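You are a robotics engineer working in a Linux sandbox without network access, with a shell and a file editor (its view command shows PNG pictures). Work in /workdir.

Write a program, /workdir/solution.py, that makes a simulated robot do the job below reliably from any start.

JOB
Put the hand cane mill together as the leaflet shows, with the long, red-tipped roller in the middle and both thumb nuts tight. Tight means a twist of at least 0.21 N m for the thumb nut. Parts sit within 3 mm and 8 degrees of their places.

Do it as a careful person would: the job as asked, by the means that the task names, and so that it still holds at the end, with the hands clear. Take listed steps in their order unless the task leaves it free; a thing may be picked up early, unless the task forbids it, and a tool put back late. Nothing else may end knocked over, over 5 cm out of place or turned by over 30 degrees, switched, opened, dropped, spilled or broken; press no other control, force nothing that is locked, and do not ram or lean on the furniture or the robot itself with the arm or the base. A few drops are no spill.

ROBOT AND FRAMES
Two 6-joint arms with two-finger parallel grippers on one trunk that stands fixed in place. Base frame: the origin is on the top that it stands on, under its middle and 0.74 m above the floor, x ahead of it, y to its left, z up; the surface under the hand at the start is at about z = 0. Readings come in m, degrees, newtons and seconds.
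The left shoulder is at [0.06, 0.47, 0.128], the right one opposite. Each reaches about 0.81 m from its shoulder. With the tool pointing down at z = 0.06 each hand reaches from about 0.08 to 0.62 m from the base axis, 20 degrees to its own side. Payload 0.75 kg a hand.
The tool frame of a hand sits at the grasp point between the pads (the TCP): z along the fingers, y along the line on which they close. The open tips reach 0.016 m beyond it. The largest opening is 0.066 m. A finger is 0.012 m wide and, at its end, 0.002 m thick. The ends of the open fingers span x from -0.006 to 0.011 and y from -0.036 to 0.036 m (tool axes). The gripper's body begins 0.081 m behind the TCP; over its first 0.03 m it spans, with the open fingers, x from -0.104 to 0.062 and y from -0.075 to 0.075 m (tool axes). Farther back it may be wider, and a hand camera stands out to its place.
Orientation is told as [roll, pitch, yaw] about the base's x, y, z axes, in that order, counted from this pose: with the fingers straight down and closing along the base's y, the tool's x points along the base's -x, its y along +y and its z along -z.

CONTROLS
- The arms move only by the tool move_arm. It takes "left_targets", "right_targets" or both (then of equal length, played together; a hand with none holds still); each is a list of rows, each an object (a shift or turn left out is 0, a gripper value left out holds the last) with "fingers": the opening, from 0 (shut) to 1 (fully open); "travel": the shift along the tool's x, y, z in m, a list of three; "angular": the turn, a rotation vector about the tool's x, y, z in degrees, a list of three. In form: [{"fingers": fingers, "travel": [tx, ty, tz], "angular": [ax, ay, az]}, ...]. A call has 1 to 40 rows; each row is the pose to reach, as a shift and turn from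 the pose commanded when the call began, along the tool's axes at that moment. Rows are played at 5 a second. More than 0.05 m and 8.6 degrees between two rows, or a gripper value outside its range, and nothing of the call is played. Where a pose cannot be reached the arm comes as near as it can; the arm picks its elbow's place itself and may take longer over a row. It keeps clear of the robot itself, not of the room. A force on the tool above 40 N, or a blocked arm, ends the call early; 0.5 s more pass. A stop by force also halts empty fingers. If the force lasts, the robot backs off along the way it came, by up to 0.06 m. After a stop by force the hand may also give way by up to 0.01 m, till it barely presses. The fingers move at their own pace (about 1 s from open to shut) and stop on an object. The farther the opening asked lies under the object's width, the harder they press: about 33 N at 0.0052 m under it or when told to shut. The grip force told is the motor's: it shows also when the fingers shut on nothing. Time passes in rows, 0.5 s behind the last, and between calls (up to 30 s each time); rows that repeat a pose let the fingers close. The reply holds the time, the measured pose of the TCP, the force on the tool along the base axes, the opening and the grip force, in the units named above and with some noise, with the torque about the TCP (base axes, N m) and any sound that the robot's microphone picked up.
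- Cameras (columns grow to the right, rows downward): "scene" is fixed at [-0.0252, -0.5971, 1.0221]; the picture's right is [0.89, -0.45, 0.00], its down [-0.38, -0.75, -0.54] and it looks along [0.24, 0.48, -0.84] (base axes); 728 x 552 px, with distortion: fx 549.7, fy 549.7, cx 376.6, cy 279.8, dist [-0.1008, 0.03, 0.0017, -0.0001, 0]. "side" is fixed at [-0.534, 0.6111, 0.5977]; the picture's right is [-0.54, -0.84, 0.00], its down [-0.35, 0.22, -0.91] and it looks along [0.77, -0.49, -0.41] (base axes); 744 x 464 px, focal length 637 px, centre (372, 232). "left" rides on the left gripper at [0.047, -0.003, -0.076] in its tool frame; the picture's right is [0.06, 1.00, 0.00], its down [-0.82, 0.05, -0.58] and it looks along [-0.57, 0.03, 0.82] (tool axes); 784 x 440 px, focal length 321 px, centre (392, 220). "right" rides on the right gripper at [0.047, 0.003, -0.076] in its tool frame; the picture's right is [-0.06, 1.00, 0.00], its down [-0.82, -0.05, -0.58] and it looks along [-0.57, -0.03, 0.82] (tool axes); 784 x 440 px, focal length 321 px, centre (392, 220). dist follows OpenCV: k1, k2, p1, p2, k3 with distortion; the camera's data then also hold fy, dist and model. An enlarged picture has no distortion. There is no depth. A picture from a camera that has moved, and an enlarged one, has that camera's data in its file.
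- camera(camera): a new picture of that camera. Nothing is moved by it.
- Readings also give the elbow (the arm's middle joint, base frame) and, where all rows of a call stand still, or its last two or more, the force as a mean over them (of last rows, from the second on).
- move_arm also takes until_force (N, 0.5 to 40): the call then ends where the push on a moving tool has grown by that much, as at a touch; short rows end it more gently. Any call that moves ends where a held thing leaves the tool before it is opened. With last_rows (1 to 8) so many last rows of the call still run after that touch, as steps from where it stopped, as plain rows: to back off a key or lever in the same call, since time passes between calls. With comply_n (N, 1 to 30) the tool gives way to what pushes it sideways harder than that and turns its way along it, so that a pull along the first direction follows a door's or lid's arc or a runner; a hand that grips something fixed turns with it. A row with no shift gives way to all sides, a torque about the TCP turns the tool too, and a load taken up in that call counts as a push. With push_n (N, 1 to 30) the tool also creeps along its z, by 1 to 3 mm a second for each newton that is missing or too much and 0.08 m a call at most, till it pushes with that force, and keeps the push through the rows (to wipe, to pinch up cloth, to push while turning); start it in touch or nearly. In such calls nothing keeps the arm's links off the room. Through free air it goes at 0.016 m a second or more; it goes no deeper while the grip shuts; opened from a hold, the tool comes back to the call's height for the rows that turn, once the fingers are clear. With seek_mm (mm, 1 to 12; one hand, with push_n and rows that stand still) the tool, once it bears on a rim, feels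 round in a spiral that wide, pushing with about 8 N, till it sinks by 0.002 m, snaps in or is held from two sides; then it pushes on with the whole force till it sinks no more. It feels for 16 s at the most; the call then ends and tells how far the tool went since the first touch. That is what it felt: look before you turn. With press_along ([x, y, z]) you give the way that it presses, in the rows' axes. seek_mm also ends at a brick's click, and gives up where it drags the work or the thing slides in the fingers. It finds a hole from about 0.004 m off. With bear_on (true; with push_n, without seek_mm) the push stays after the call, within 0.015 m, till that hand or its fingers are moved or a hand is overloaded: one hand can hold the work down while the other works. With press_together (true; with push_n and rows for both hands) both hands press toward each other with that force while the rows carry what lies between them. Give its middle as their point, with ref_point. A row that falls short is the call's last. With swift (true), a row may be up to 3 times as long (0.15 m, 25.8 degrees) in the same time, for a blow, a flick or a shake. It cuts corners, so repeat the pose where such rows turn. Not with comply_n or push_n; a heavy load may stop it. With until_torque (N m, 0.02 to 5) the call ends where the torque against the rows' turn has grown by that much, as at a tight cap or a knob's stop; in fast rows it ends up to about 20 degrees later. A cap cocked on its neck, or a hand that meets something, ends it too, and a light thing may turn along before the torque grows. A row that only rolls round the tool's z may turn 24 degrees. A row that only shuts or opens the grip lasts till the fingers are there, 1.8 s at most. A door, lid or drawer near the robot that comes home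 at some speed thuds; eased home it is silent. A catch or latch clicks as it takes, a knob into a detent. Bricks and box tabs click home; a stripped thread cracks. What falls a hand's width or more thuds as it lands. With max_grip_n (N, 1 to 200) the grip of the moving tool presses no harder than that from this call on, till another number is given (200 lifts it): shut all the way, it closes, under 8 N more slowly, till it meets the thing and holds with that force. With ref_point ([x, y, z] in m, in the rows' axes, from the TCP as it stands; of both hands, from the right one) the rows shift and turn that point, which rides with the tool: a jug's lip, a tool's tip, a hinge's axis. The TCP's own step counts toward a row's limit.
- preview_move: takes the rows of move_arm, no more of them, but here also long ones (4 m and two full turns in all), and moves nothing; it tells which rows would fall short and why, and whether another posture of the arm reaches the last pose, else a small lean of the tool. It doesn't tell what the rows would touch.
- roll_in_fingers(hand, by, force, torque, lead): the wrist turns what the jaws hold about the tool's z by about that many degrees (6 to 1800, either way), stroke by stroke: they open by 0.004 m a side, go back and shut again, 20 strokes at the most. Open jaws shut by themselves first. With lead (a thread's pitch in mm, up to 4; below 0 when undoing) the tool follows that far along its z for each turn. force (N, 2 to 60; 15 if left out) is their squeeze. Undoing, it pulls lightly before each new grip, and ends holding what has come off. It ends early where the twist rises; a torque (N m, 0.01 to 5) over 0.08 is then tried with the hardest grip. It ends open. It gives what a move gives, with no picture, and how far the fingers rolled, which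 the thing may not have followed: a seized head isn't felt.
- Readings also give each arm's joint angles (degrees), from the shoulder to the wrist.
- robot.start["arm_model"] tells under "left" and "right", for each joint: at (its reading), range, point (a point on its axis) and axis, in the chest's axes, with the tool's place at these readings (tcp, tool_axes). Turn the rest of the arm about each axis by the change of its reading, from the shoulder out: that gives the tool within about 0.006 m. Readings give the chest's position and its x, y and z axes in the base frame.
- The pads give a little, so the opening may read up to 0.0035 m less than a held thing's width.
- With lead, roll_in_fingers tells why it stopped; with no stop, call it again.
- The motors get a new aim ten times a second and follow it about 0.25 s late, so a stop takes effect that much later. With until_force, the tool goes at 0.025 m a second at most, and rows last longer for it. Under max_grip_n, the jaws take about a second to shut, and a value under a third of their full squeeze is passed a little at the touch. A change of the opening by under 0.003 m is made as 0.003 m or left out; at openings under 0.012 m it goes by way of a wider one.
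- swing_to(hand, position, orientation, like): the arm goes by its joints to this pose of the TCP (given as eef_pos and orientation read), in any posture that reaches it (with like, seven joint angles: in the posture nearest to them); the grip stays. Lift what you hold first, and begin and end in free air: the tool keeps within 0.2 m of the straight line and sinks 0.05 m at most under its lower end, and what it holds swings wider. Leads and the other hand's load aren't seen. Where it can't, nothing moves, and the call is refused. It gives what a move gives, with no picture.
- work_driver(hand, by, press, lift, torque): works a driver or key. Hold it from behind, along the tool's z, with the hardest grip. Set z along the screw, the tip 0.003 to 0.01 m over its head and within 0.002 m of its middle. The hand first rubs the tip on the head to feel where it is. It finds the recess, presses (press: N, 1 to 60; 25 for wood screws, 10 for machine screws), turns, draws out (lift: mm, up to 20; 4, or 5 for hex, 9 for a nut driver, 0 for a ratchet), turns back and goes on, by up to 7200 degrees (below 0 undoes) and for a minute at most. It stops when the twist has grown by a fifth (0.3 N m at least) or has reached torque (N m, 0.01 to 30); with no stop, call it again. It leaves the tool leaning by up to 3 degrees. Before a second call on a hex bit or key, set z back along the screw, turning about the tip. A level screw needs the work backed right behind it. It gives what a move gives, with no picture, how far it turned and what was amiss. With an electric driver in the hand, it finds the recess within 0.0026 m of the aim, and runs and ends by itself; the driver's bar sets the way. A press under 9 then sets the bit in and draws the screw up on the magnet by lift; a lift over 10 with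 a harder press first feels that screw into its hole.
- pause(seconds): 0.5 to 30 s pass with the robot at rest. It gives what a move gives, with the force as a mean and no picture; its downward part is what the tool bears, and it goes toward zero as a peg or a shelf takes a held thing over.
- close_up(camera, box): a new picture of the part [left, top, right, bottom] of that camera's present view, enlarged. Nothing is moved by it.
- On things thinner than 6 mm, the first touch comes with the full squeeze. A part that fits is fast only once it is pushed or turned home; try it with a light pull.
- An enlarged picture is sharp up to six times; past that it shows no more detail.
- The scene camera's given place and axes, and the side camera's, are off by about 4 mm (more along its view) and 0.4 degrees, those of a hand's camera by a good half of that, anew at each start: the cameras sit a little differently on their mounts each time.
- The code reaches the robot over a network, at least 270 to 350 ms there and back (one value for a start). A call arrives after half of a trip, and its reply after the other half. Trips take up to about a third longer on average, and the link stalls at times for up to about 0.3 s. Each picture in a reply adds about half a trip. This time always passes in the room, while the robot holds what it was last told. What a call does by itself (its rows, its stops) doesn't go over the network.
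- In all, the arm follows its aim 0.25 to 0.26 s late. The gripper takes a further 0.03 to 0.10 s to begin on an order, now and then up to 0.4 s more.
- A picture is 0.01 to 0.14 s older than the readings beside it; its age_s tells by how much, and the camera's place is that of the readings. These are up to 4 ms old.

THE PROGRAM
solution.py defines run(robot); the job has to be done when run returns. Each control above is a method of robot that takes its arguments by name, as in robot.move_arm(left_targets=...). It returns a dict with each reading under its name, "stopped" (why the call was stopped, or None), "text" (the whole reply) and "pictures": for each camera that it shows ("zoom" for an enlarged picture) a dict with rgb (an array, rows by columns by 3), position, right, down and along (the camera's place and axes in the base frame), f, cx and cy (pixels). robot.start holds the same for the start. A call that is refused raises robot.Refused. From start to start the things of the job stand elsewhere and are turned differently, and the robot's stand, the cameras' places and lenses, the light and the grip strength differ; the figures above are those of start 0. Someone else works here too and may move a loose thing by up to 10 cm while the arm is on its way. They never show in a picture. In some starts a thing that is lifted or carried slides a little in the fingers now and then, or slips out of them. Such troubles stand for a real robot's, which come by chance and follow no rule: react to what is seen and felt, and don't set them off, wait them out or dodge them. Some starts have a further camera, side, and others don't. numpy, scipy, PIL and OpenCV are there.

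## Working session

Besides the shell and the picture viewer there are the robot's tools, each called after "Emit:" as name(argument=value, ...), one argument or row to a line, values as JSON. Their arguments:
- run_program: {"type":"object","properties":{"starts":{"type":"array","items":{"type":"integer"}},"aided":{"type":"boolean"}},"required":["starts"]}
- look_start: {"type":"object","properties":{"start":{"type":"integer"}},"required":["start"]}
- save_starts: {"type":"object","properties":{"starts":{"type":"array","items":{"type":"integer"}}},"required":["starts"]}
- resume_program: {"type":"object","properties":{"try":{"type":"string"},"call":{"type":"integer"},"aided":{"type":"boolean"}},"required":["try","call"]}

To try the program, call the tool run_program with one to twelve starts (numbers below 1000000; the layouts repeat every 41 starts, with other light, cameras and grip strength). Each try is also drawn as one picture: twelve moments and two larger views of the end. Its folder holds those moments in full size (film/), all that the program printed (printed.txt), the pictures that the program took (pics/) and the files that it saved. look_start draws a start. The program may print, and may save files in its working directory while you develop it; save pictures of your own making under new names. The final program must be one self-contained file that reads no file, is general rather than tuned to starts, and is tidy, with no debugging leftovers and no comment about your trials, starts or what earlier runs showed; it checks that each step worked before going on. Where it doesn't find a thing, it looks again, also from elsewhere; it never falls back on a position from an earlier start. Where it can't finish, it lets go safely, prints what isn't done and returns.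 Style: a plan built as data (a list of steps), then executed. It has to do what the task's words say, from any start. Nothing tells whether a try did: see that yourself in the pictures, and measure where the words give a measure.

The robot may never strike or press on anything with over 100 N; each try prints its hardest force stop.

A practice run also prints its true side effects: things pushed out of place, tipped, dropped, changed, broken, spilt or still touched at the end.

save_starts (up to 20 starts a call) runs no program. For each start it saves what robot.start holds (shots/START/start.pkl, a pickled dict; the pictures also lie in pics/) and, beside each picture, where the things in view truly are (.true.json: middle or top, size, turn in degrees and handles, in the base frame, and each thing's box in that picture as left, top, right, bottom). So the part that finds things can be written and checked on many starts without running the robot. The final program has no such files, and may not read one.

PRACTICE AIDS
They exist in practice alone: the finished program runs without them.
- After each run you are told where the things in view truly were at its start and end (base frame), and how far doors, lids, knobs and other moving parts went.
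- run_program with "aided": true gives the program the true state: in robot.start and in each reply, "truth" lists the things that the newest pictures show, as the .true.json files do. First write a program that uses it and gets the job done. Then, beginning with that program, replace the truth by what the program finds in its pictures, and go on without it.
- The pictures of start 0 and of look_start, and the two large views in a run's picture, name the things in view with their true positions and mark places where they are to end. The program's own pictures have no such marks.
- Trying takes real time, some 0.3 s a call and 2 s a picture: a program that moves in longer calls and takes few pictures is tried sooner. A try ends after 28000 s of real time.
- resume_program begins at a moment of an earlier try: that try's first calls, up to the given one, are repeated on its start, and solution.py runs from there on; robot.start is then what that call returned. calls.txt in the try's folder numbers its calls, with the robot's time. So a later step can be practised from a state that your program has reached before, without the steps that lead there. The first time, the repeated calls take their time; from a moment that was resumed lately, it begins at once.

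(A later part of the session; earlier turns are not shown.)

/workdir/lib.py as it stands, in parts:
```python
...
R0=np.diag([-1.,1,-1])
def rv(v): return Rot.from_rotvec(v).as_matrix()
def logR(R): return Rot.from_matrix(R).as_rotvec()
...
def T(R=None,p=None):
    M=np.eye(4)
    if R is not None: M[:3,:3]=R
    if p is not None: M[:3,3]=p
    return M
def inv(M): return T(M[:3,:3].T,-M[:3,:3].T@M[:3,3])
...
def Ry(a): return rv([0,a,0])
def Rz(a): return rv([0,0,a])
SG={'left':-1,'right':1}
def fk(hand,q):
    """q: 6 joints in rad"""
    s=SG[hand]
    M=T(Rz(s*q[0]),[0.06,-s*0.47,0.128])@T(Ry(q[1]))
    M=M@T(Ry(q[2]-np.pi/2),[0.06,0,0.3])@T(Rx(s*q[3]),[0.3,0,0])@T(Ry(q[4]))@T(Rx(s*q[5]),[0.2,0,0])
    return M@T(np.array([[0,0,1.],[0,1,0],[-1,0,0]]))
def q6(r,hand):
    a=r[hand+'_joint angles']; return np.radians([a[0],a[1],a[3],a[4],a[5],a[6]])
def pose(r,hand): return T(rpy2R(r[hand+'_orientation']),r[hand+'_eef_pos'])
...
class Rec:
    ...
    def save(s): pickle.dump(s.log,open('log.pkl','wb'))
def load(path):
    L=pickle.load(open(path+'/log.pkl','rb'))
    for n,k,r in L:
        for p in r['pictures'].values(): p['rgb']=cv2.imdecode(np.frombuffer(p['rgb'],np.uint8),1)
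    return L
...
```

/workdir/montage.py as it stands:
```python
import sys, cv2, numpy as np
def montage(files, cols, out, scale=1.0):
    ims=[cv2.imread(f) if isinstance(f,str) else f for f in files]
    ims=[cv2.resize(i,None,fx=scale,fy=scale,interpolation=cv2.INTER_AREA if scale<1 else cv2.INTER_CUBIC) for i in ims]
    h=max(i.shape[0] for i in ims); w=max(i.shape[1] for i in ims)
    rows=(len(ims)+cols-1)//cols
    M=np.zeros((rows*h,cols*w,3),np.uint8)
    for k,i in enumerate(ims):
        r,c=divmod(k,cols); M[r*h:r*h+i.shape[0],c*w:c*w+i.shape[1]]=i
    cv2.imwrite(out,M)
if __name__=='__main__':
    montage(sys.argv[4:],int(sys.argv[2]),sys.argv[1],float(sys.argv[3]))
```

Emit:
run_program(
  starts=[0],
  aided=true,
)

```text
start 0: the program ran to its end; ended at 106 s after 82 calls; force stops 0; side effects: none; picture: runs/006_start0/film.png
truly, at the start (base frame, m): bronze bush middle [0.373, 0.018, 0.009], turned 149.0 degrees; short roller middle [0.332, 0.163, 0.064], turned 153.0 degrees; gear middle [0.127, -0.335, 0.011], turned -112.0 degrees; bronze bush middle [0.534, 0.148, 0.009], turned -43.0 degrees; long roller middle [0.217, 0.014, 0.075], turned 69.0 degrees; gear middle [0.533, -0.42, 0.011], turned -72.0 degrees; bronze bush middle [0.148, 0.285, 0.009], turned -95.0 degrees; short roller middle [0.313, 0.47, 0.064], turned 42.0 degrees; gear middle [0.128, -0.056, 0.011], turned -36.0 degrees; spacer tube middle [0.425, 0.175, 0.062], turned -90.0 degrees; spacer tube middle [0.425, 0.125, 0.062], turned -90.0 degrees; bridge plate middle [0.444, -0.167, 0.006], turned 91.0 degrees; crank middle [0.321, -0.42, 0.037], turned -91.0 degrees; thumb nut middle [0.122, -0.195, 0.009], turned 17.0 degrees; thumb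 nut middle [0.215, -0.457, 0.009], turned 165.0 degrees; draining block middle [0.425, 0.265, 0.02], turned -90.0 degrees
truly, at the end (base frame, m): bronze bush middle [0.373, 0.018, 0.009], turned 149.0 degrees; short roller middle [0.332, 0.163, 0.064], turned 153.0 degrees; gear middle [0.127, -0.335, 0.011], turned -112.0 degrees; bronze bush middle [0.534, 0.148, 0.009], turned -43.0 degrees; long roller middle [0.217, 0.014, 0.075], turned 69.0 degrees; gear middle [0.533, -0.42, 0.011], turned -72.0 degrees; bronze bush middle [0.148, 0.285, 0.009], turned -95.0 degrees; short roller middle [0.313, 0.47, 0.064], turned 42.0 degrees; gear middle [0.128, -0.056, 0.011], turned -36.0 degrees; spacer tube middle [0.425, 0.175, 0.062], turned -90.0 degrees; spacer tube middle [0.425, 0.125, 0.062], turned -90.0 degrees; bridge plate middle [0.444, -0.167, 0.006], turned 91.0 degrees; crank middle [0.321, -0.42, 0.037], turned -91.0 degrees; thumb nut middle [0.122, -0.195, 0.009], turned 17.0 degrees; thumb nut middle [0.215, -0.457, 0.009], turned 165.0 degrees; draining block middle [0.425, 0.265, 0.02], turned -90.0 degrees
[ 0.3 -0.3 -9. ] [-1.1, 0.8, 0.1] [-6.2, -7.5, -4.7] None
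ax2 -1 t 81.5 cmd [ 330. -120.  206.] meas [ 330.4 -120.2  198.6] err [ 0.4 -0.2 -7.4] [-1.0, 0.8, 0.1] [0.2, -1.7, 1.1] None
ax2 -1 t 82.6 cmd [ 330.  -120.   204.5] meas [ 330.5 -119.9  198.5] err [ 0.5  0.1 -6. ] [-1.0, 0.7, 0.1] [2.0, 2.6, 2.7] None
ax2 -1 t 83.7 cmd [ 330. -120.  203.] meas [ 330.6 -120.1  196. ] err [ 0.6 -0.1 -7. ] [-1.0, 0.7, 0.1] [4.3, 5.9, 4.1] None
ax2 -1 t 84.8 cmd [ 330.  -120.   201.5] meas [ 330.5 -120.   194.1] err [ 0.5  0.  -7.4] [-1.0, 0.7, 0.1] [4.8, 5.3, 4.9] None
ax2 -1 t 85.9 cmd [ 330. -120.  200.] meas [ 330.2 -120.   192.5] err [ 0.2  0.  -7.5] [-1.0, 0.7, 0.1] [5.0, 6.7, 5.6] None
ax2 -1 t 87.0 cmd [ 330.  -120.   198.5] meas [ 330.3 -120.   190.8] err [ 0.3  0.  -7.7] [-1.0, 0.7, 0.1] [4.9, 5.5, 5.3] None
ax2 -1 t 88.2 cmd [ 330. -120.  197.] meas [ 330.3 -119.9  189.3] err [ 0.3  0.1 -7.7] [-1.0, 0.7, 0.1] [4.3, 6.0, 6.2] None
ax2 -1 t 89.4 cmd [ 330.  -120.   195.5] meas [ 330.4 -120.   187.4] err [ 0.4  0.  -8.1] [-1.0, 0.7, 0.1] [4.8, 5.4, 5.1] None
ax2 -1 t 90.5 cmd [ 330. -120.  194.] meas [ 330.3 -119.9  186.7] err [ 0.3  0.1 -7.3] [-1.0, 0.7, 0.1] [4.8, 6.6, 5.1] None
ax2 -1 t 91.6 cmd [ 330.  -120.   192.5] meas [ 330.4 -120.1  184.3] err [ 0.4 -0.1 -8.2] [-1.0, 0.7, 0.1] [4.0, 6.1, 4.7] None
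ax2 -1 t 92.7 cmd [ 330. -120.  191.] meas [ 330.  -120.1  183.7] err [ 0.  -0.1 -7.3] [-1.0, 0.7, 0.1] [5.1, 5.4, 4.9] None
ax2 +1 t 93.8 cmd [ 330.  -120.   192.5] meas [ 330.  -120.2  183.5] err [ 0.  -0.2 -9. ] [-1.0, 0.7, 0.1] [2.5, 3.5, 2.2] None
ax2 +1 t 95.0 cmd [ 330. -120.  194.] meas [ 330.  -120.2  183.5] err [  0.   -0.2 -10.5] [-1.0, 0.7, 0.1] [-4.5, -6.8, -3.8] None
ax2 +1 t 96.1 cmd [ 330.  -120.   195.5] meas [ 330.2 -120.3  184.8] err [  0.2  -0.3 -10.7] [-1.1, 0.8, 0.1] [-5.4, -7.1, -5.7] None
ax2 +1 t 97.3 cmd [ 330. -120.  197.] meas [ 329.8 -120.4  186. ] err [ -0.2  -0.4 -11. ] [-1.1, 0.8, 0.1] [-5.8, -7.3, -6.9] None
ax2 +1 t 98.3 cmd [ 330.  -120.   198.5] meas [ 329.8 -120.5  187.5] err [ -0.2  -0.5 -11. ] [-1.1, 0.8, 0.1] [-6.3, -7.6, -6.2] None
ax2 +1 t 99.4 cmd [ 330. -120.  200.] meas [ 329.8 -120.5  188.7] err [ -0.2  -0.5 -11.3] [-1.1, 0.8, 0.1] [-6.5, -8.9, -6.0] None
pause t 102.3 cmd [ 330. -120.  200.] meas [ 329.9 -120.3  189.4] err [ -0.1  -0.3 -10.6] [-1.1, 0.8, 0.1] [-3.9, -5.7, -5.3] None
pause t 105.3 cmd [ 330. -120.  200.] meas [ 330.  -120.1  189.9] err [  0.   -0.1 -10.1] [-1.0, 0.7, 0.1] [-2.4, -4.3, -5.1] None
```

```bash
cd /workdir; cat runs/006_start0/printed.txt | sed 's/cmd.*meas//' 
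```

```text
swing t 1.3  [ 331.1 -121.7  199.9] err [ 1.1 -1.7 -0.1] [-0.4, 0.2, 0.1] [0.4, 0.9, 5.3] None
pause t 3.1  [ 330.5 -121.4  197.9] err [ 0.5 -1.4 -2.1] [-0.4, 0.2, 0.1] [-0.7, -0.5, 3.6] None
pause t 5.0  [ 330.4 -121.3  197.4] err [ 0.4 -1.3 -2.6] [-0.5, 0.3, 0.1] [-1.7, -1.7, 2.0] None
pause t 6.9  [ 330.2 -121.1  197. ] err [ 0.2 -1.1 -3. ] [-0.5, 0.3, 0.1] [-1.1, -1.7, 2.0] None
ax0 +1 t 8.0  [ 330.2 -121.1  195.9] err [-1.3 -1.1 -4.1] [-0.6, 0.4, 0.1] [-7.2, -8.9, -2.5] None
ax0 +1 t 9.1  [ 330.7 -121.2  195.4] err [-2.3 -1.2 -4.6] [-0.7, 0.4, 0.1] [-8.4, -10.1, -3.6] None
ax0 +1 t 10.2  [ 332.3 -121.   194.1] err [-2.2 -1.  -5.9] [-0.7, 0.5, 0.0] [-10.0, -11.6, -5.0] None
ax0 +1 t 11.2  [ 334.2 -120.6  194.2] err [-1.8 -0.6 -5.8] [-0.6, 0.4, 0.1] [-8.3, -11.3, -5.6] None
ax0 +1 t 12.4  [ 335.1 -120.2  195.2] err [-2.4 -0.2 -4.8] [-0.5, 0.3, 0.1] [-9.0, -11.5, -6.0] None
ax0 +1 t 13.6  [ 337.  -120.1  195.1] err [-2.  -0.1 -4.9] [-0.5, 0.3, 0.1] [-10.4, -12.0, -5.7] None
ax0 -1 t 14.7  [ 337.2 -120.   195.3] err [-0.3  0.  -4.7] [-0.5, 0.3, 0.1] [-8.3, -8.4, -5.0] None
ax0 -1 t 15.8  [ 337.2 -120.   195.2] err [ 1.2  0.  -4.8] [-0.5, 0.3, 0.1] [-0.5, -2.3, 1.1] None
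ax0 -1 t 16.9  [ 336.5 -120.3  194. ] err [ 2.  -0.3 -6. ] [-0.7, 0.5, 0.1] [4.3, 4.1, 3.7] None
ax0 -1 t 18.1  [ 335.4 -119.8  193.8] err [ 2.4  0.2 -6.2] [-0.8, 0.5, 0.1] [4.4, 4.8, 5.1] None
ax0 -1 t 19.1  [ 333.3 -120.   191.2] err [ 1.8  0.  -8.8] [-1.1, 0.8, 0.1] [6.7, 6.4, 4.9] None
ax0 -1 t 20.3  [ 332.5 -119.9  190.9] err [ 2.5  0.1 -9.1] [-1.2, 0.8, 0.1] [6.3, 7.0, 4.7] None
ax0 -1 t 21.4  [ 331.1 -119.7  189.4] err [  2.6   0.3 -10.6] [-1.3, 1.0, 0.1] [7.4, 8.3, 5.6] None
ax0 -1 t 22.7  [ 328.3 -119.7  186. ] err [  1.3   0.3 -14. ] [-1.6, 1.2, 0.1] [7.5, 7.9, 3.3] None
ax0 -1 t 23.8  [ 327.5 -119.6  185.3] err [  2.    0.4 -14.7] [-1.8, 1.3, 0.1] [9.6, 11.8, 4.1] None
ax0 -1 t 24.9  [ 326.4 -119.8  184.3] err [  2.4   0.2 -15.7] [-1.9, 1.4, 0.1] [10.2, 12.3, 3.6] None
ax0 -1 t 26.0  [ 324.6 -119.4  183.5] err [  2.1   0.6 -16.5] [-2.0, 1.4, 0.1] [9.7, 13.3, 3.4] None
ax0 -1 t 27.1  [ 323.  -119.3  181.9] err [  2.    0.7 -18.1] [-2.2, 1.6, 0.1] [10.9, 13.2, 3.2] None
ax0 +1 t 28.3  [ 322.9 -119.3  182.1] err [  0.4   0.7 -17.9] [-2.1, 1.5, 0.1] [6.5, 9.1, 0.4] None
ax0 +1 t 29.4  [ 322.9 -119.3  182.3] err [ -1.1   0.7 -17.7] [-2.1, 1.5, 0.1] [3.6, 6.2, -0.8] None
ax0 +1 t 30.5  [ 323.3 -119.6  182.5] err [ -2.2   0.4 -17.5] [-2.1, 1.5, 0.1] [-1.8, -1.0, -5.6] None
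ax0 +1 t 31.8  [ 325.2 -119.9  184.2] err [ -1.8   0.1 -15.8] [-1.8, 1.3, 0.1] [-3.5, -3.3, -4.6] None
ax0 +1 t 32.9  [ 327.  -119.1  186.8] err [ -1.5   0.9 -13.2] [-1.4, 1.0, 0.1] [-5.4, -5.0, -5.8] None
ax0 +1 t 34.0  [ 328.6 -119.5  187.8] err [ -1.4   0.5 -12.2] [-1.3, 0.9, 0.1] [-5.7, -6.3, -6.9] None
pause t 37.0  [ 328.8 -119.4  188.7] err [ -1.2   0.6 -11.3] [-1.2, 0.9, 0.0] [-3.6, -4.0, -4.4] None
pause t 39.9  [ 329.1 -119.3  189.1] err [ -0.9   0.7 -10.9] [-1.2, 0.8, 0.0] [-3.4, -3.4, -3.6] None
ax1 +1 t 41.0  [ 329.2 -119.2  189.3] err [ -0.8  -0.7 -10.7] [-1.1, 0.8, 0.0] [-4.6, -7.5, -6.5] None
ax1 +1 t 42.1  [ 329.9 -118.3  191.8] err [-0.1 -1.3 -8.2] [-0.8, 0.6, 0.0] [-7.4, -10.7, -5.8] None
ax1 +1 t 43.2  [ 330.1 -117.7  192.8] err [ 0.1 -2.2 -7.2] [-0.8, 0.5, 0.1] [-7.2, -11.4, -4.9] None
ax1 +1 t 44.4  [ 329.3 -115.8  195.5] err [-0.7 -1.8 -4.5] [-0.5, 0.3, 0.1] [-8.4, -12.1, -5.6] None
ax1 +1 t 45.5  [ 329.7 -114.5  195.1] err [-0.3 -2.  -4.9] [-0.5, 0.3, 0.1] [-8.3, -13.0, -5.5] None
ax1 +1 t 46.6  [ 330.2 -113.5  195.3] err [ 0.2 -2.5 -4.7] [-0.5, 0.3, 0.1] [-8.9, -13.0, -6.5] None
ax1 -1 t 47.7  [ 330.2 -113.1  195.4] err [ 0.2 -0.6 -4.6] [-0.5, 0.3, 0.1] [-6.3, -7.9, -3.8] None
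ax1 -1 t 48.8  [ 330.2 -113.   195.4] err [ 0.2  1.  -4.6] [-0.5, 0.3, 0.1] [2.5, 2.4, 4.3] None
ax1 -1 t 49.9  [ 329.6 -114.   193.7] err [-0.4  1.5 -6.3] [-0.8, 0.5, 0.1] [3.7, 5.8, 4.9] None
ax1 -1 t 51.0  [ 329.5 -115.6  191.6] err [-0.5  1.4 -8.4] [-1.1, 0.8, 0.1] [4.4, 6.5, 5.6] None
ax1 -1 t 52.1  [ 329.5 -117.   189.3] err [ -0.5   1.5 -10.7] [-1.3, 1.0, 0.1] [5.8, 8.8, 5.4] None
ax1 -1 t 53.2  [ 329.4 -118.2  187.4] err [ -0.6   1.8 -12.6] [-1.5, 1.1, 0.1] [7.2, 11.0, 4.2] None
ax1 -1 t 54.4  [ 329.9 -119.4  186.1] err [ -0.1   2.1 -13.9] [-1.7, 1.2, 0.0] [7.2, 11.6, 3.9] None
ax1 -1 t 55.5  [ 330.2 -120.6  184.7] err [  0.2   2.4 -15.3] [-1.8, 1.3, 0.0] [8.9, 13.1, 4.5] None
ax1 -1 t 56.7  [ 330.5 -121.9  182.8] err [  0.5   2.6 -17.2] [-2.0, 1.5, 0.0] [9.3, 13.1, 4.4] None
ax1 -1 t 57.8  [ 330.  -123.2  181.7] err [  0.    2.8 -18.3] [-2.1, 1.6, 0.0] [10.4, 15.0, 3.4] None
ax1 -1 t 59.0  [ 329.7 -125.   182. ] err [ -0.3   2.5 -18. ] [-2.1, 1.6, 0.0] [10.7, 14.6, 4.6] None
ax1 -1 t 60.1  [ 330.4 -126.3  181.5] err [  0.4   2.7 -18.5] [-2.1, 1.6, 0.0] [10.8, 15.5, 3.9] None
ax1 +1 t 61.2  [ 330.4 -126.4  181.6] err [  0.4   1.1 -18.4] [-2.1, 1.6, 0.0] [8.7, 11.4, 1.2] None
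ax1 +1 t 62.3  [ 330.4 -126.4  181.8] err [  0.4  -0.4 -18.2] [-2.1, 1.6, 0.0] [2.0, 1.7, -4.2] None
ax1 +1 t 63.4  [ 330.9 -125.8  182.9] err [  0.9  -1.3 -17.1] [-1.9, 1.5, 0.0] [-1.6, -1.9, -4.7] None
ax1 +1 t 64.5  [ 330.8 -123.6  185. ] err [  0.8  -0.6 -15. ] [-1.6, 1.2, 0.1] [-2.3, -4.1, -6.4] None
ax1 +1 t 65.6  [ 331.2 -123.1  186.9] err [  1.2  -1.6 -13.1] [-1.4, 1.0, 0.1] [-3.5, -5.9, -5.9] None
ax1 +1 t 66.7  [ 330.7 -121.5  188.1] err [  0.7  -1.5 -11.9] [-1.2, 0.9, 0.1] [-6.0, -7.6, -6.4] None
pause t 69.7  [ 330.2 -120.9  188.9] err [  0.2  -0.9 -11.1] [-1.2, 0.8, 0.1] [-3.9, -5.0, -4.1] None
pause t 72.6  [ 330.1 -120.6  189.4] err [  0.1  -0.6 -10.6] [-1.1, 0.8, 0.1] [-2.7, -4.1, -3.7] None
ax2 +1 t 73.7  [ 330.2 -120.8  190.4] err [  0.2  -0.8 -11.1] [-1.1, 0.8, 0.1] [-4.4, -7.8, -6.5] None
ax2 +1 t 74.8  [ 330.3 -120.7  191.2] err [  0.3  -0.7 -11.8] [-1.2, 0.8, 0.1] [-5.1, -7.4, -5.8] None
ax2 +1 t 75.9  [ 330.3 -120.7  193.7] err [  0.3  -0.7 -10.8] [-1.1, 0.8, 0.1] [-6.4, -7.4, -6.2] None
ax2 +1 t 77.0  [ 330.4 -120.4  195. ] err [  0.4  -0.4 -11. ] [-1.1, 0.8, 0.1] [-6.1, -6.6, -6.2] None
ax2 +1 t 78.1  [ 330.  -120.8  195.5] err [  0.   -0.8 -12. ] [-1.2, 0.9, 0.1] [-5.1, -6.3, -6.6] None
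ax2 +1 t 79.1  [ 330.3 -120.4  198.1] err [  0.3  -0.4 -10.9] [-1.1, 0.8, 0.1] [-6.5, -7.5, -6.2] None
ax2 -1 t 80.3  [ 330.3 -120.3  198.5] err [ 0.3 -0.3 -9. ] [-1.1, 0.8, 0.1] [-6.2, -7.5, -4.7] None
ax2 -1 t 81.5  [ 330.4 -120.2  198.6] err [ 0.4 -0.2 -7.4] [-1.0, 0.8, 0.1] [0.2, -1.7, 1.1] None
ax2 -1 t 82.6  [ 330.5 -119.9  198.5] err [ 0.5  0.1 -6. ] [-1.0, 0.7, 0.1] [2.0, 2.6, 2.7] None
ax2 -1 t 83.7  [ 330.6 -120.1  196. ] err [ 0.6 -0.1 -7. ] [-1.0, 0.7, 0.1] [4.3, 5.9, 4.1] None
ax2 -1 t 84.8  [ 330.5 -120.   194.1] err [ 0.5  0.  -7.4] [-1.0, 0.7, 0.1] [4.8, 5.3, 4.9] None
ax2 -1 t 85.9  [ 330.2 -120.   192.5] err [ 0.2  0.  -7.5] [-1.0, 0.7, 0.1] [5.0, 6.7, 5.6] None
ax2 -1 t 87.0  [ 330.3 -120.   190.8] err [ 0.3  0.  -7.7] [-1.0, 0.7, 0.1] [4.9, 5.5, 5.3] None
ax2 -1 t 88.2  [ 330.3 -119.9  189.3] err [ 0.3  0.1 -7.7] [-1.0, 0.7, 0.1] [4.3, 6.0, 6.2] None
ax2 -1 t 89.4  [ 330.4 -120.   187.4] err [ 0.4  0.  -8.1] [-1.0, 0.7, 0.1] [4.8, 5.4, 5.1] None
ax2 -1 t 90.5  [ 330.3 -119.9  186.7] err [ 0.3  0.1 -7.3] [-1.0, 0.7, 0.1] [4.8, 6.6, 5.1] None
ax2 -1 t 91.6  [ 330.4 -120.1  184.3] err [ 0.4 -0.1 -8.2] [-1.0, 0.7, 0.1] [4.0, 6.1, 4.7] None
ax2 -1 t 92.7  [ 330.  -120.1  183.7] err [ 0.  -0.1 -7.3] [-1.0, 0.7, 0.1] [5.1, 5.4, 4.9] None
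ax2 +1 t 93.8  [ 330.  -120.2  183.5] err [ 0.  -0.2 -9. ] [-1.0, 0.7, 0.1] [2.5, 3.5, 2.2] None
ax2 +1 t 95.0  [ 330.  -120.2  183.5] err [  0.   -0.2 -10.5] [-1.0, 0.7, 0.1] [-4.5, -6.8, -3.8] None
ax2 +1 t 96.1  [ 330.2 -120.3  184.8] err [  0.2  -0.3 -10.7] [-1.1, 0.8, 0.1] [-5.4, -7.1, -5.7] None
ax2 +1 t 97.3  [ 329.8 -120.4  186. ] err [ -0.2  -0.4 -11. ] [-1.1, 0.8, 0.1] [-5.8, -7.3, -6.9] None
ax2 +1 t 98.3  [ 329.8 -120.5  187.5] err [ -0.2  -0.5 -11. ] [-1.1, 0.8, 0.1] [-6.3, -7.6, -6.2] None
ax2 +1 t 99.4  [ 329.8 -120.5  188.7] err [ -0.2  -0.5 -11.3] [-1.1, 0.8, 0.1] [-6.5, -8.9, -6.0] None
pause t 102.3  [ 329.9 -120.3  189.4] err [ -0.1  -0.3 -10.6] [-1.1, 0.8, 0.1] [-3.9, -5.7, -5.3] None
pause t 105.3  [ 330.  -120.1  189.9] err [  0.   -0.1 -10.1] [-1.0, 0.7, 0.1] [-2.4, -4.3, -5.1] None
```

```bash
cd /workdir; cat >> lib.py <<'E'
RT=np.array([[0,0,1.],[0,1,0],[-1,0,0]])
LIM=np.radians([[-175,175],[-104,70],[2,178],[-175,175],[-105,126],[-175,175]])
def ik_all(hand,M):
    s=SG[hand]; w=M[:3,3]-0.2*M[:3,2]-np.array([0.06,-s*0.47,0.128])
    a=math.atan2(w[1],w[0]); r=math.hypot(w[0],w[1]); d=math.hypot(r,w[2]); L1=math.hypot(0.06,0.3); L2=0.3
    if d>L1+L2-1e-4 or d<0.02: return []
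    al=math.acos((L1*L1+d*d-L2*L2)/(2*L1*d)); be=math.acos((L1*L1+L2*L2-d*d)/(2*L1*L2)); off=math.atan2(0.06,0.3)
    q1=math.atan2(r,w[2])-al-off; q2=np.pi-be+off
    Rw=(Rz(a)@Ry(q1+q2-np.pi/2)).T@M[:3,:3]@RT.T
    out=[]
    for sg in (1,-1):
        q4=sg*math.acos(np.clip(Rw[0,0],-1,1)); q3=math.atan2(sg*Rw[1,0],-sg*Rw[2,0]); q5=math.atan2(sg*Rw[0,1],sg*Rw[0,2])
        out.append(np.array([s*a,q1,q2,s*q3,q4,s*q5]))
    return out
def ik(hand,M,like=None):
    S=ik_all(hand,M)
    if not S: return None
    if like is None: return S[0]
    return min(S,key=lambda q:np.abs(q-like).sum())
E
python3 - <<'E'
import sys; sys.path.insert(0,'/workdir')
from lib import *
np.set_printoptions(suppress=True,linewidth=200,precision=2)
L=load('/workdir/runs/006_start0'); h='right'
C=T(R0,[0.33,-0.12,0.2]); prev=None
for n,k,r in L[1:45]:
    if n=='move_arm':
        row=k['right_targets'][-1]; C=C@T(rv(np.radians(row['angular'])),row['travel'])
    qc=ik(h,C); qm=ik(h,pose(r,h)); q=q6(r,h)
    print(n[:4],np.degrees(qc-(prev if prev is not None else qc))[[0,1,2,4,5]],np.degrees(q-qc), np.degrees(qm-qc)[[0,1,2,4]]); prev=qc
E
```

```text
swin [0. 0. 0. 0. 0.] [-0.25  0.25 -0.25 -0.1   0.4  -0.35] [-0.21  0.18 -0.25  0.5 ]
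paus [0. 0. 0. 0. 0.] [-0.05  0.35  0.05 -0.1   0.2  -0.25] [-0.12  0.15  0.17  0.11]
paus [0. 0. 0. 0. 0.] [-0.05  0.35  0.05 -0.1   0.2  -0.25] [-0.11  0.26  0.11  0.2 ]
paus [0. 0. 0. 0. 0.] [-0.05  0.35  0.05 -0.1   0.1  -0.25] [-0.08  0.27  0.18  0.13]
move [-0.15  0.19 -0.29  0.09 -0.15] [ 0.1   0.35  0.44  0.    0.01 -0.1 ] [0.07 0.18 0.52 0.02]
move [-0.15  0.2  -0.29  0.09 -0.15] [ 0.15  0.26  0.63  0.   -0.08  0.05] [ 0.19  0.09  0.75 -0.04]
move [-0.15  0.2  -0.29  0.09 -0.15] [ 0.21  0.26  0.72  0.   -0.18  0.11] [ 0.16  0.18  0.86 -0.18]
move [-0.15  0.2  -0.29  0.1  -0.15] [ 0.16  0.36  0.71  0.   -0.27  0.06] [ 0.16  0.2   0.82 -0.3 ]
move [-0.15  0.2  -0.3   0.1  -0.15] [ 0.21  0.26  0.71  0.   -0.27  0.11] [ 0.26  0.08  0.81 -0.3 ]
move [-0.15  0.2  -0.3   0.1  -0.15] [ 0.16  0.26  0.61  0.   -0.27  0.06] [ 0.23  0.14  0.72 -0.29]
move [ 0.15 -0.2   0.3  -0.1   0.15] [ 0.01  0.46  0.31  0.   -0.17 -0.09] [ 0.06  0.39  0.32 -0.13]
move [ 0.15 -0.2   0.3  -0.1   0.15] [-0.14  0.66  0.01  0.   -0.07 -0.24] [-0.09  0.59  0.04 -0.05]
move [ 0.15 -0.2   0.29 -0.1   0.15] [-0.19  0.96 -0.18  0.    0.02 -0.39] [-0.21  0.85 -0.12  0.13]
move [ 0.15 -0.2   0.29 -0.09  0.15] [-0.15  1.16 -0.37  0.    0.12 -0.35] [-0.18  1.05 -0.37  0.26]
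move [ 0.15 -0.2   0.29 -0.09  0.15] [-0.2   1.35 -0.16  0.    0.21 -0.3 ] [-0.16  1.25 -0.17  0.28]
move [ 0.15 -0.19  0.29 -0.09  0.15] [-0.25  1.55 -0.35  0.    0.3  -0.35] [-0.2   1.42 -0.36  0.38]
move [ 0.15 -0.19  0.28 -0.09  0.15] [-0.21  1.74 -0.43  0.    0.39 -0.31] [-0.24  1.62 -0.36  0.38]
move [ 0.15 -0.19  0.28 -0.09  0.15] [-0.16  1.83 -0.02  0.    0.18 -0.26] [-0.1   1.73  0.13  0.14]
move [ 0.16 -0.19  0.28 -0.09  0.16] [-0.12  2.02 -0.1   0.    0.27 -0.32] [-0.15  2.01 -0.13  0.35]
move [ 0.16 -0.19  0.28 -0.09  0.16] [-0.17  2.21 -0.17  0.    0.26 -0.37] [-0.22  2.13 -0.12  0.35]
move [ 0.16 -0.19  0.28 -0.09  0.16] [-0.13  2.4  -0.25  0.    0.35 -0.33] [-0.13  2.23 -0.1   0.31]
move [ 0.16 -0.19  0.27 -0.09  0.16] [-0.09  2.49 -0.02  0.    0.23 -0.29] [-0.13  2.45 -0.11  0.38]
move [-0.16  0.19 -0.27  0.09 -0.16] [ 0.07  2.3   0.25  0.    0.15 -0.13] [0.04 2.14 0.3  0.14]
move [-0.16  0.19 -0.28  0.09 -0.16] [0.23 2.01 0.53 0.   0.06 0.03] [0.2  1.95 0.54 0.09]
move [-0.16  0.19 -0.28  0.09 -0.16] [ 0.28  1.82  0.8   0.   -0.03  0.18] [0.29 1.76 0.78 0.04]
move [-0.16  0.19 -0.28  0.09 -0.16] [ 0.24  1.63  0.78  0.   -0.12  0.14] [ 0.22  1.48  0.86 -0.12]
move [-0.15  0.19 -0.28  0.09 -0.15] [ 0.19  1.34  0.57  0.   -0.21  0.09] [ 0.25  1.26  0.67 -0.21]
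move [-0.15  0.19 -0.28  0.09 -0.15] [ 0.25  1.15  0.65  0.   -0.3   0.05] [ 0.22  1.1   0.72 -0.24]
paus [0. 0. 0. 0. 0.] [ 0.15  1.15  0.55  0.   -0.2   0.05] [ 0.18  1.08  0.57 -0.15]
paus [0. 0. 0. 0. 0.] [ 0.15  1.15  0.45  0.   -0.2   0.05] [ 0.19  1.09  0.48 -0.13]
move [ 0.12  0.25 -0.37  0.12  0.12] [ 0.03  0.89  0.82  0.   -0.32 -0.07] [ 0.04  0.8   0.86 -0.31]
move [ 0.12  0.25 -0.38  0.12  0.12] [-0.09  0.64  0.7   0.   -0.34 -0.19] [-0.09  0.52  0.81 -0.32]
move [ 0.12  0.25 -0.38  0.12  0.12] [-0.21  0.39  0.88  0.   -0.36 -0.31] [-0.14  0.34  0.87 -0.28]
move [ 0.12  0.26 -0.38  0.12  0.12] [-0.02  0.13  0.76  0.   -0.29 -0.22] [-0.04  0.03  0.82 -0.27]
move [ 0.12  0.26 -0.38  0.13  0.12] [-0.14  0.17  0.74  0.   -0.31 -0.34] [-0.1   0.05  0.87 -0.34]
move [ 0.12  0.26 -0.39  0.13  0.12] [-0.15  0.11  0.73  0.   -0.24 -0.35] [-0.18  0.02  0.86 -0.31]
move [-0.12 -0.26  0.39 -0.13 -0.12] [-0.04  0.47  0.24  0.   -0.11 -0.24] [-0.04  0.35  0.36 -0.13]
move [-0.12 -0.26  0.38 -0.13 -0.12] [ 0.08  0.73 -0.14  0.    0.01 -0.12] [ 0.09  0.63 -0.05  0.01]
move [-0.12 -0.26  0.38 -0.12 -0.12] [ 0.19  0.99 -0.22  0.    0.14 -0.01] [ 0.2   0.9  -0.14  0.18]
move [-0.12 -0.25  0.38 -0.12 -0.12] [ 0.21  1.24 -0.2   0.    0.26  0.01] [ 0.17  1.19 -0.16  0.33]
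move [-0.12 -0.25  0.38 -0.12 -0.12] [ 0.23  1.49 -0.18  0.    0.28  0.03] [ 0.17  1.42 -0.05  0.27]
move [-0.12 -0.25  0.37 -0.12 -0.12] [ 0.25  1.75 -0.15  0.    0.3   0.05] [0.22 1.63 0.01 0.22]
move [-0.12 -0.25  0.37 -0.12 -0.12] [ 0.17  2.   -0.22  0.    0.32  0.07] [ 0.22  1.91 -0.16  0.33]
move [-0.12 -0.25  0.37 -0.12 -0.12] [ 0.19  2.25 -0.29  0.    0.34  0.09] [ 0.2   2.11 -0.18  0.29]
```

```bash
cd /workdir
cat >> lib.py <<'E'
def proj(p,X):
    Xc=(np.asarray(X,float)-p['position'])@np.column_stack([p['right'],p['down'],p['along']])
    x=Xc[...,0]/Xc[...,2]; y=Xc[...,1]/Xc[...,2]
    if 'dist' in p:
        k1,k2,p1,p2,k3=p['dist']; r2=x*x+y*y; f=1+k1*r2+k2*r2**2+k3*r2**3
        x,y=x*f+2*p1*x*y+p2*(r2+2*x*x), y*f+p1*(r2+2*y*y)+2*p2*x*y
    return np.stack([p['cx']+p['f']*x,p['cy']+p.get('fy',p['f'])*y],-1)
def camT(hand):
    s=SG[hand]; R=np.array([[-s*0.0605,-0.816,-0.575],[0.998,-s*0.0495,-s*0.0348],[0,-0.576,0.8175]]); U,_,V=np.linalg.svd(R)
    return T(U@V,[0.047,s*0.003,-0.076])
def jrows(hand,C,G,q0=None):
    qa=ik(hand,C,q0); qb=ik(hand,G,qa)
    assert qb is not None and (qb>LIM[:,0]).all() and (qb<LIM[:,1]).all(), (G,qb)
    for n in range(1,200):
        P=[fk(hand,qa+(qb-qa)*i/n) for i in range(n+1)]
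        if all(np.linalg.norm(a[:3,3]-b[:3,3])<0.035 and np.linalg.norm(logR(a[:3,:3].T@b[:3,:3]))<np.radians(8) for a,b in zip(P,P[1:])): return P[1:]
def play(R,hand,C,P,fingers=None,**kw):
    while P:
        Q=P[:20]; P=P[20:]; rows=[]
        for G in Q:
            D=inv(C)@G; rows.append({'travel':[float(x) for x in D[:3,3]],'angular':[float(x) for x in np.degrees(logR(D[:3,:3]))]})
            if fingers is not None: rows[-1]['fingers']=fingers
        r=R.move_arm(**{hand+'_targets':rows},**kw); C=Q[-1]
        if r['stopped']: print('STOP',r['stopped'])
    return C,r
def toolR(yaw,tilt=0): return Rz(np.radians(yaw))@Ry(-np.radians(tilt))@R0
E
cat > solution.py <<'E'
import sys; sys.path.insert(0,'/workdir')
from lib import *
def run(robot):
    R=Rec(robot); C={}
    for h in ('left','right'):
        C[h]=pose(robot.start,h); C[h][:3,:3]=R0; R.swing_to(hand=h,position=list(C[h][:3,3]),orientation=[0,0,0])
    def view(h,X,d,yaw,tilt,zs,off=20):
        # put X at distance d from the camera, off degrees from the tool's z
        Rt=toolR(yaw,tilt); a=np.radians(off); loc=np.array([0.047,0,-0.076])+d*np.array([-np.sin(a),0,np.cos(a)])
        G=T(Rt,np.array(X)-Rt@loc)
        try:
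            for W in (T(C[h][:3,:3],[*C[h][:2,3],max(0.24,C[h][2,3])]),T(Rt,[*G[:2,3],max(0.24,G[2,3])]),G):
                if np.abs(W-C[h]).max()>1e-4: C[h],r=play(R,h,C[h],jrows(h,C[h],W))
        except AssertionError as e: print('unreach',X); return
        p=R.camera(camera=h)['pictures'][h]; u=proj(p,X)
        for z in zs:
            w=784/z/2; hh=440/z/2; x=np.clip(u[0],w,784-w); y=np.clip(u[1],hh,440-hh)
            R.close_up(camera=h,box=[x-w,y-hh,x+w,y+hh])
    view('left',[0.30,0.17,0.03],0.32,0,0,[2])
    view('left',[0.30,0.17,0.03],0.32,-60,0,[2])
    view('left',[0.30,0.17,0.03],0.22,0,0,[2,5])
    view('left',[0.30,0.27,0.06],0.25,-60,35,[2.5])
    view('left',[0.143,0.193,0.006],0.22,0,0,[2])
    view('left',[0.257,0.477,0.024],0.25,67,0,[2.5])
    view('left',[0.257,0.477,0.024],0.25,-23,0,[2.5],off=10)
    view('left',[0.561,0.412,0.07],0.25,0,45,[2.2])
    view('left',[0.415,0.315,0.009],0.15,-30,0,[4])
    view('left',[0.41,0.40,0.09],0.2,0,0,[4])
    view('left',[0.2,0.6,0.09],0.3,30,0,[])
    view('right',[0.227,-0.045,0.011],0.15,60,0,[4])
    view('right',[0.227,-0.045,0.011],0.15,60,40,[4])
    view('right',[0.041,-0.25,0.009],0.15,60,0,[5])
    view('right',[0.192,0.029,0.009],0.15,60,45,[5])
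    view('right',[0.469,-0.199,0.02],0.2,22,0,[2])
    view('right',[0.469,-0.199,0.02],0.2,22,40,[2])
    R.save()
E
```

```text
(no output)
```

Emit:
run_program(
  starts=[2],
  aided=true,
)

```text
start 2: the program ran to its end; ended at 108 s after 80 calls; force stops 0; side effects: none; picture: runs/007_start2/film.png
truly, at the start (base frame, m): bronze bush middle [0.415, 0.315, 0.009], turned 77.0 degrees; short roller middle [0.561, 0.412, 0.064], turned -6.0 degrees; gear middle [0.227, -0.045, 0.011], turned 73.0 degrees; bronze bush middle [0.283, 0.347, 0.009], turned -38.0 degrees; long roller middle [0.257, 0.477, 0.024], turned -67.0 degrees; gear middle [0.331, -0.084, 0.011], turned 78.0 degrees; bronze bush middle [0.205, 0.496, 0.012], turned -131.0 degrees; short roller middle [0.282, 0.582, 0.064], turned -14.0 degrees; gear middle [0.481, 0.017, 0.011], turned -116.0 degrees; spacer tube middle [0.406, 0.432, 0.062], turned -85.0 degrees; spacer tube middle [0.411, 0.382, 0.062], turned -85.0 degrees; bridge plate middle [0.143, 0.193, 0.006], turned -86.0 degrees; crank middle [0.469, -0.199, 0.037], turned 112.0 degrees; thumb nut middle [0.192, 0.029, 0.009], turned -5.0 degrees; thumb nut middle [0.041, -0.25, 0.009], turned -81.0 degrees; draining block middle [0.399, 0.522, 0.02], turned -85.0 degrees
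truly, at the end (base frame, m): bronze bush middle [0.415, 0.315, 0.009], turned 77.0 degrees; short roller middle [0.561, 0.412, 0.064], turned -6.0 degrees; gear middle [0.227, -0.045, 0.011], turned 73.0 degrees; bronze bush middle [0.283, 0.347, 0.009], turned -38.0 degrees; long roller middle [0.257, 0.477, 0.024], turned -67.0 degrees; gear middle [0.331, -0.084, 0.011], turned 78.0 degrees; bronze bush middle [0.205, 0.496, 0.012], turned -131.0 degrees; short roller middle [0.282, 0.582, 0.064], turned -14.0 degrees; gear middle [0.481, 0.017, 0.011], turned -116.0 degrees; spacer tube middle [0.406, 0.432, 0.062], turned -85.0 degrees; spacer tube middle [0.411, 0.382, 0.062], turned -85.0 degrees; bridge plate middle [0.143, 0.193, 0.006], turned -86.0 degrees; crank middle [0.469, -0.199, 0.037], turned 112.0 degrees; thumb nut middle [0.192, 0.029, 0.009], turned -5.0 degrees; thumb nut middle [0.041, -0.25, 0.009], turned -81.0 degrees; leaflet middle [0.633, 0.123, 0.133], turned -88.0 degrees
```

```bash
cd /workdir; ls runs/007_start2/pics/*.png | xargs -n1 basename | tr '\n' ' '; python3 montage.py tmp/m.png 2 1 $(ls runs/007_start2/pics/*.png | sed -n '5,12p')
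```

```text
000_left.png 000_right.png 000_scene.png 000_side.png 004_left.png 005_zoom.png 008_left.png 009_zoom.png 013_left.png 014_zoom.png 015_zoom.png 020_left.png 021_zoom.png 026_left.png 027_zoom.png 032_left.png 033_zoom.png 038_left.png 039_zoom.png 044_left.png 045_zoom.png 050_left.png 051_zoom.png 056_left.png 057_zoom.png 061_left.png 065_right.png 066_zoom.png 071_right.png 072_zoom.png 077_right.png 078_zoom.png 083_right.png 084_zoom.png 089_right.png 090_zoom.png 095_right.png 096_zoom.png 
```

View /workdir/tmp/m.png

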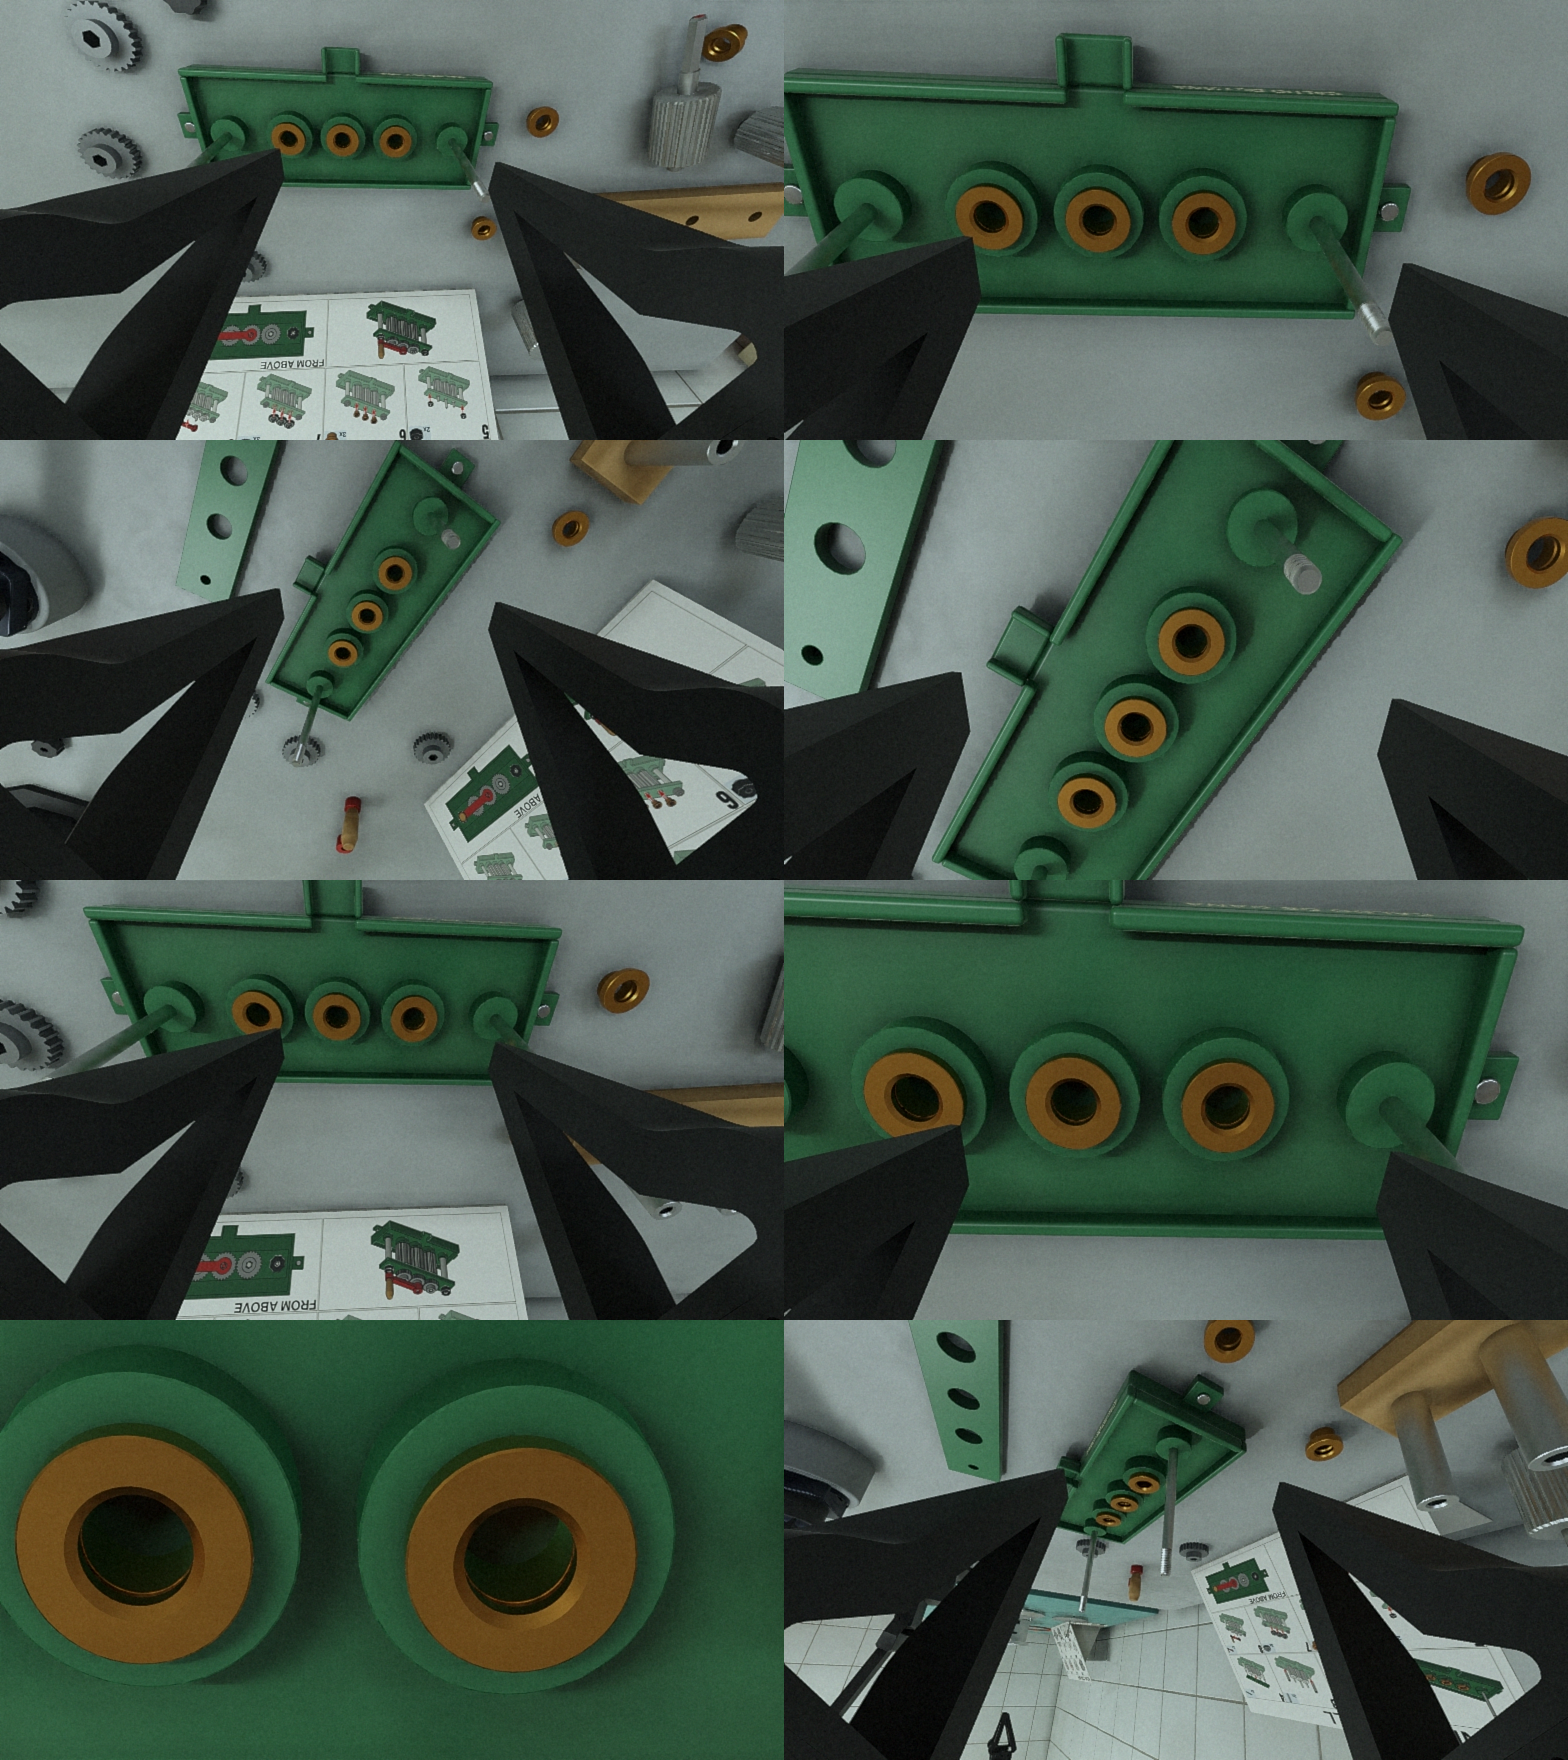

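```bash
cd /workdir; python3 montage.py tmp/m.png 2 1 runs/007_start2/pics/{021,027,033,039,045,051}_zoom.png;  python3 montage.py tmp/m2.png 2 1 runs/007_start2/pics/{057,066,072,078,084,090}_zoom.png
```

```text
(no output)
```

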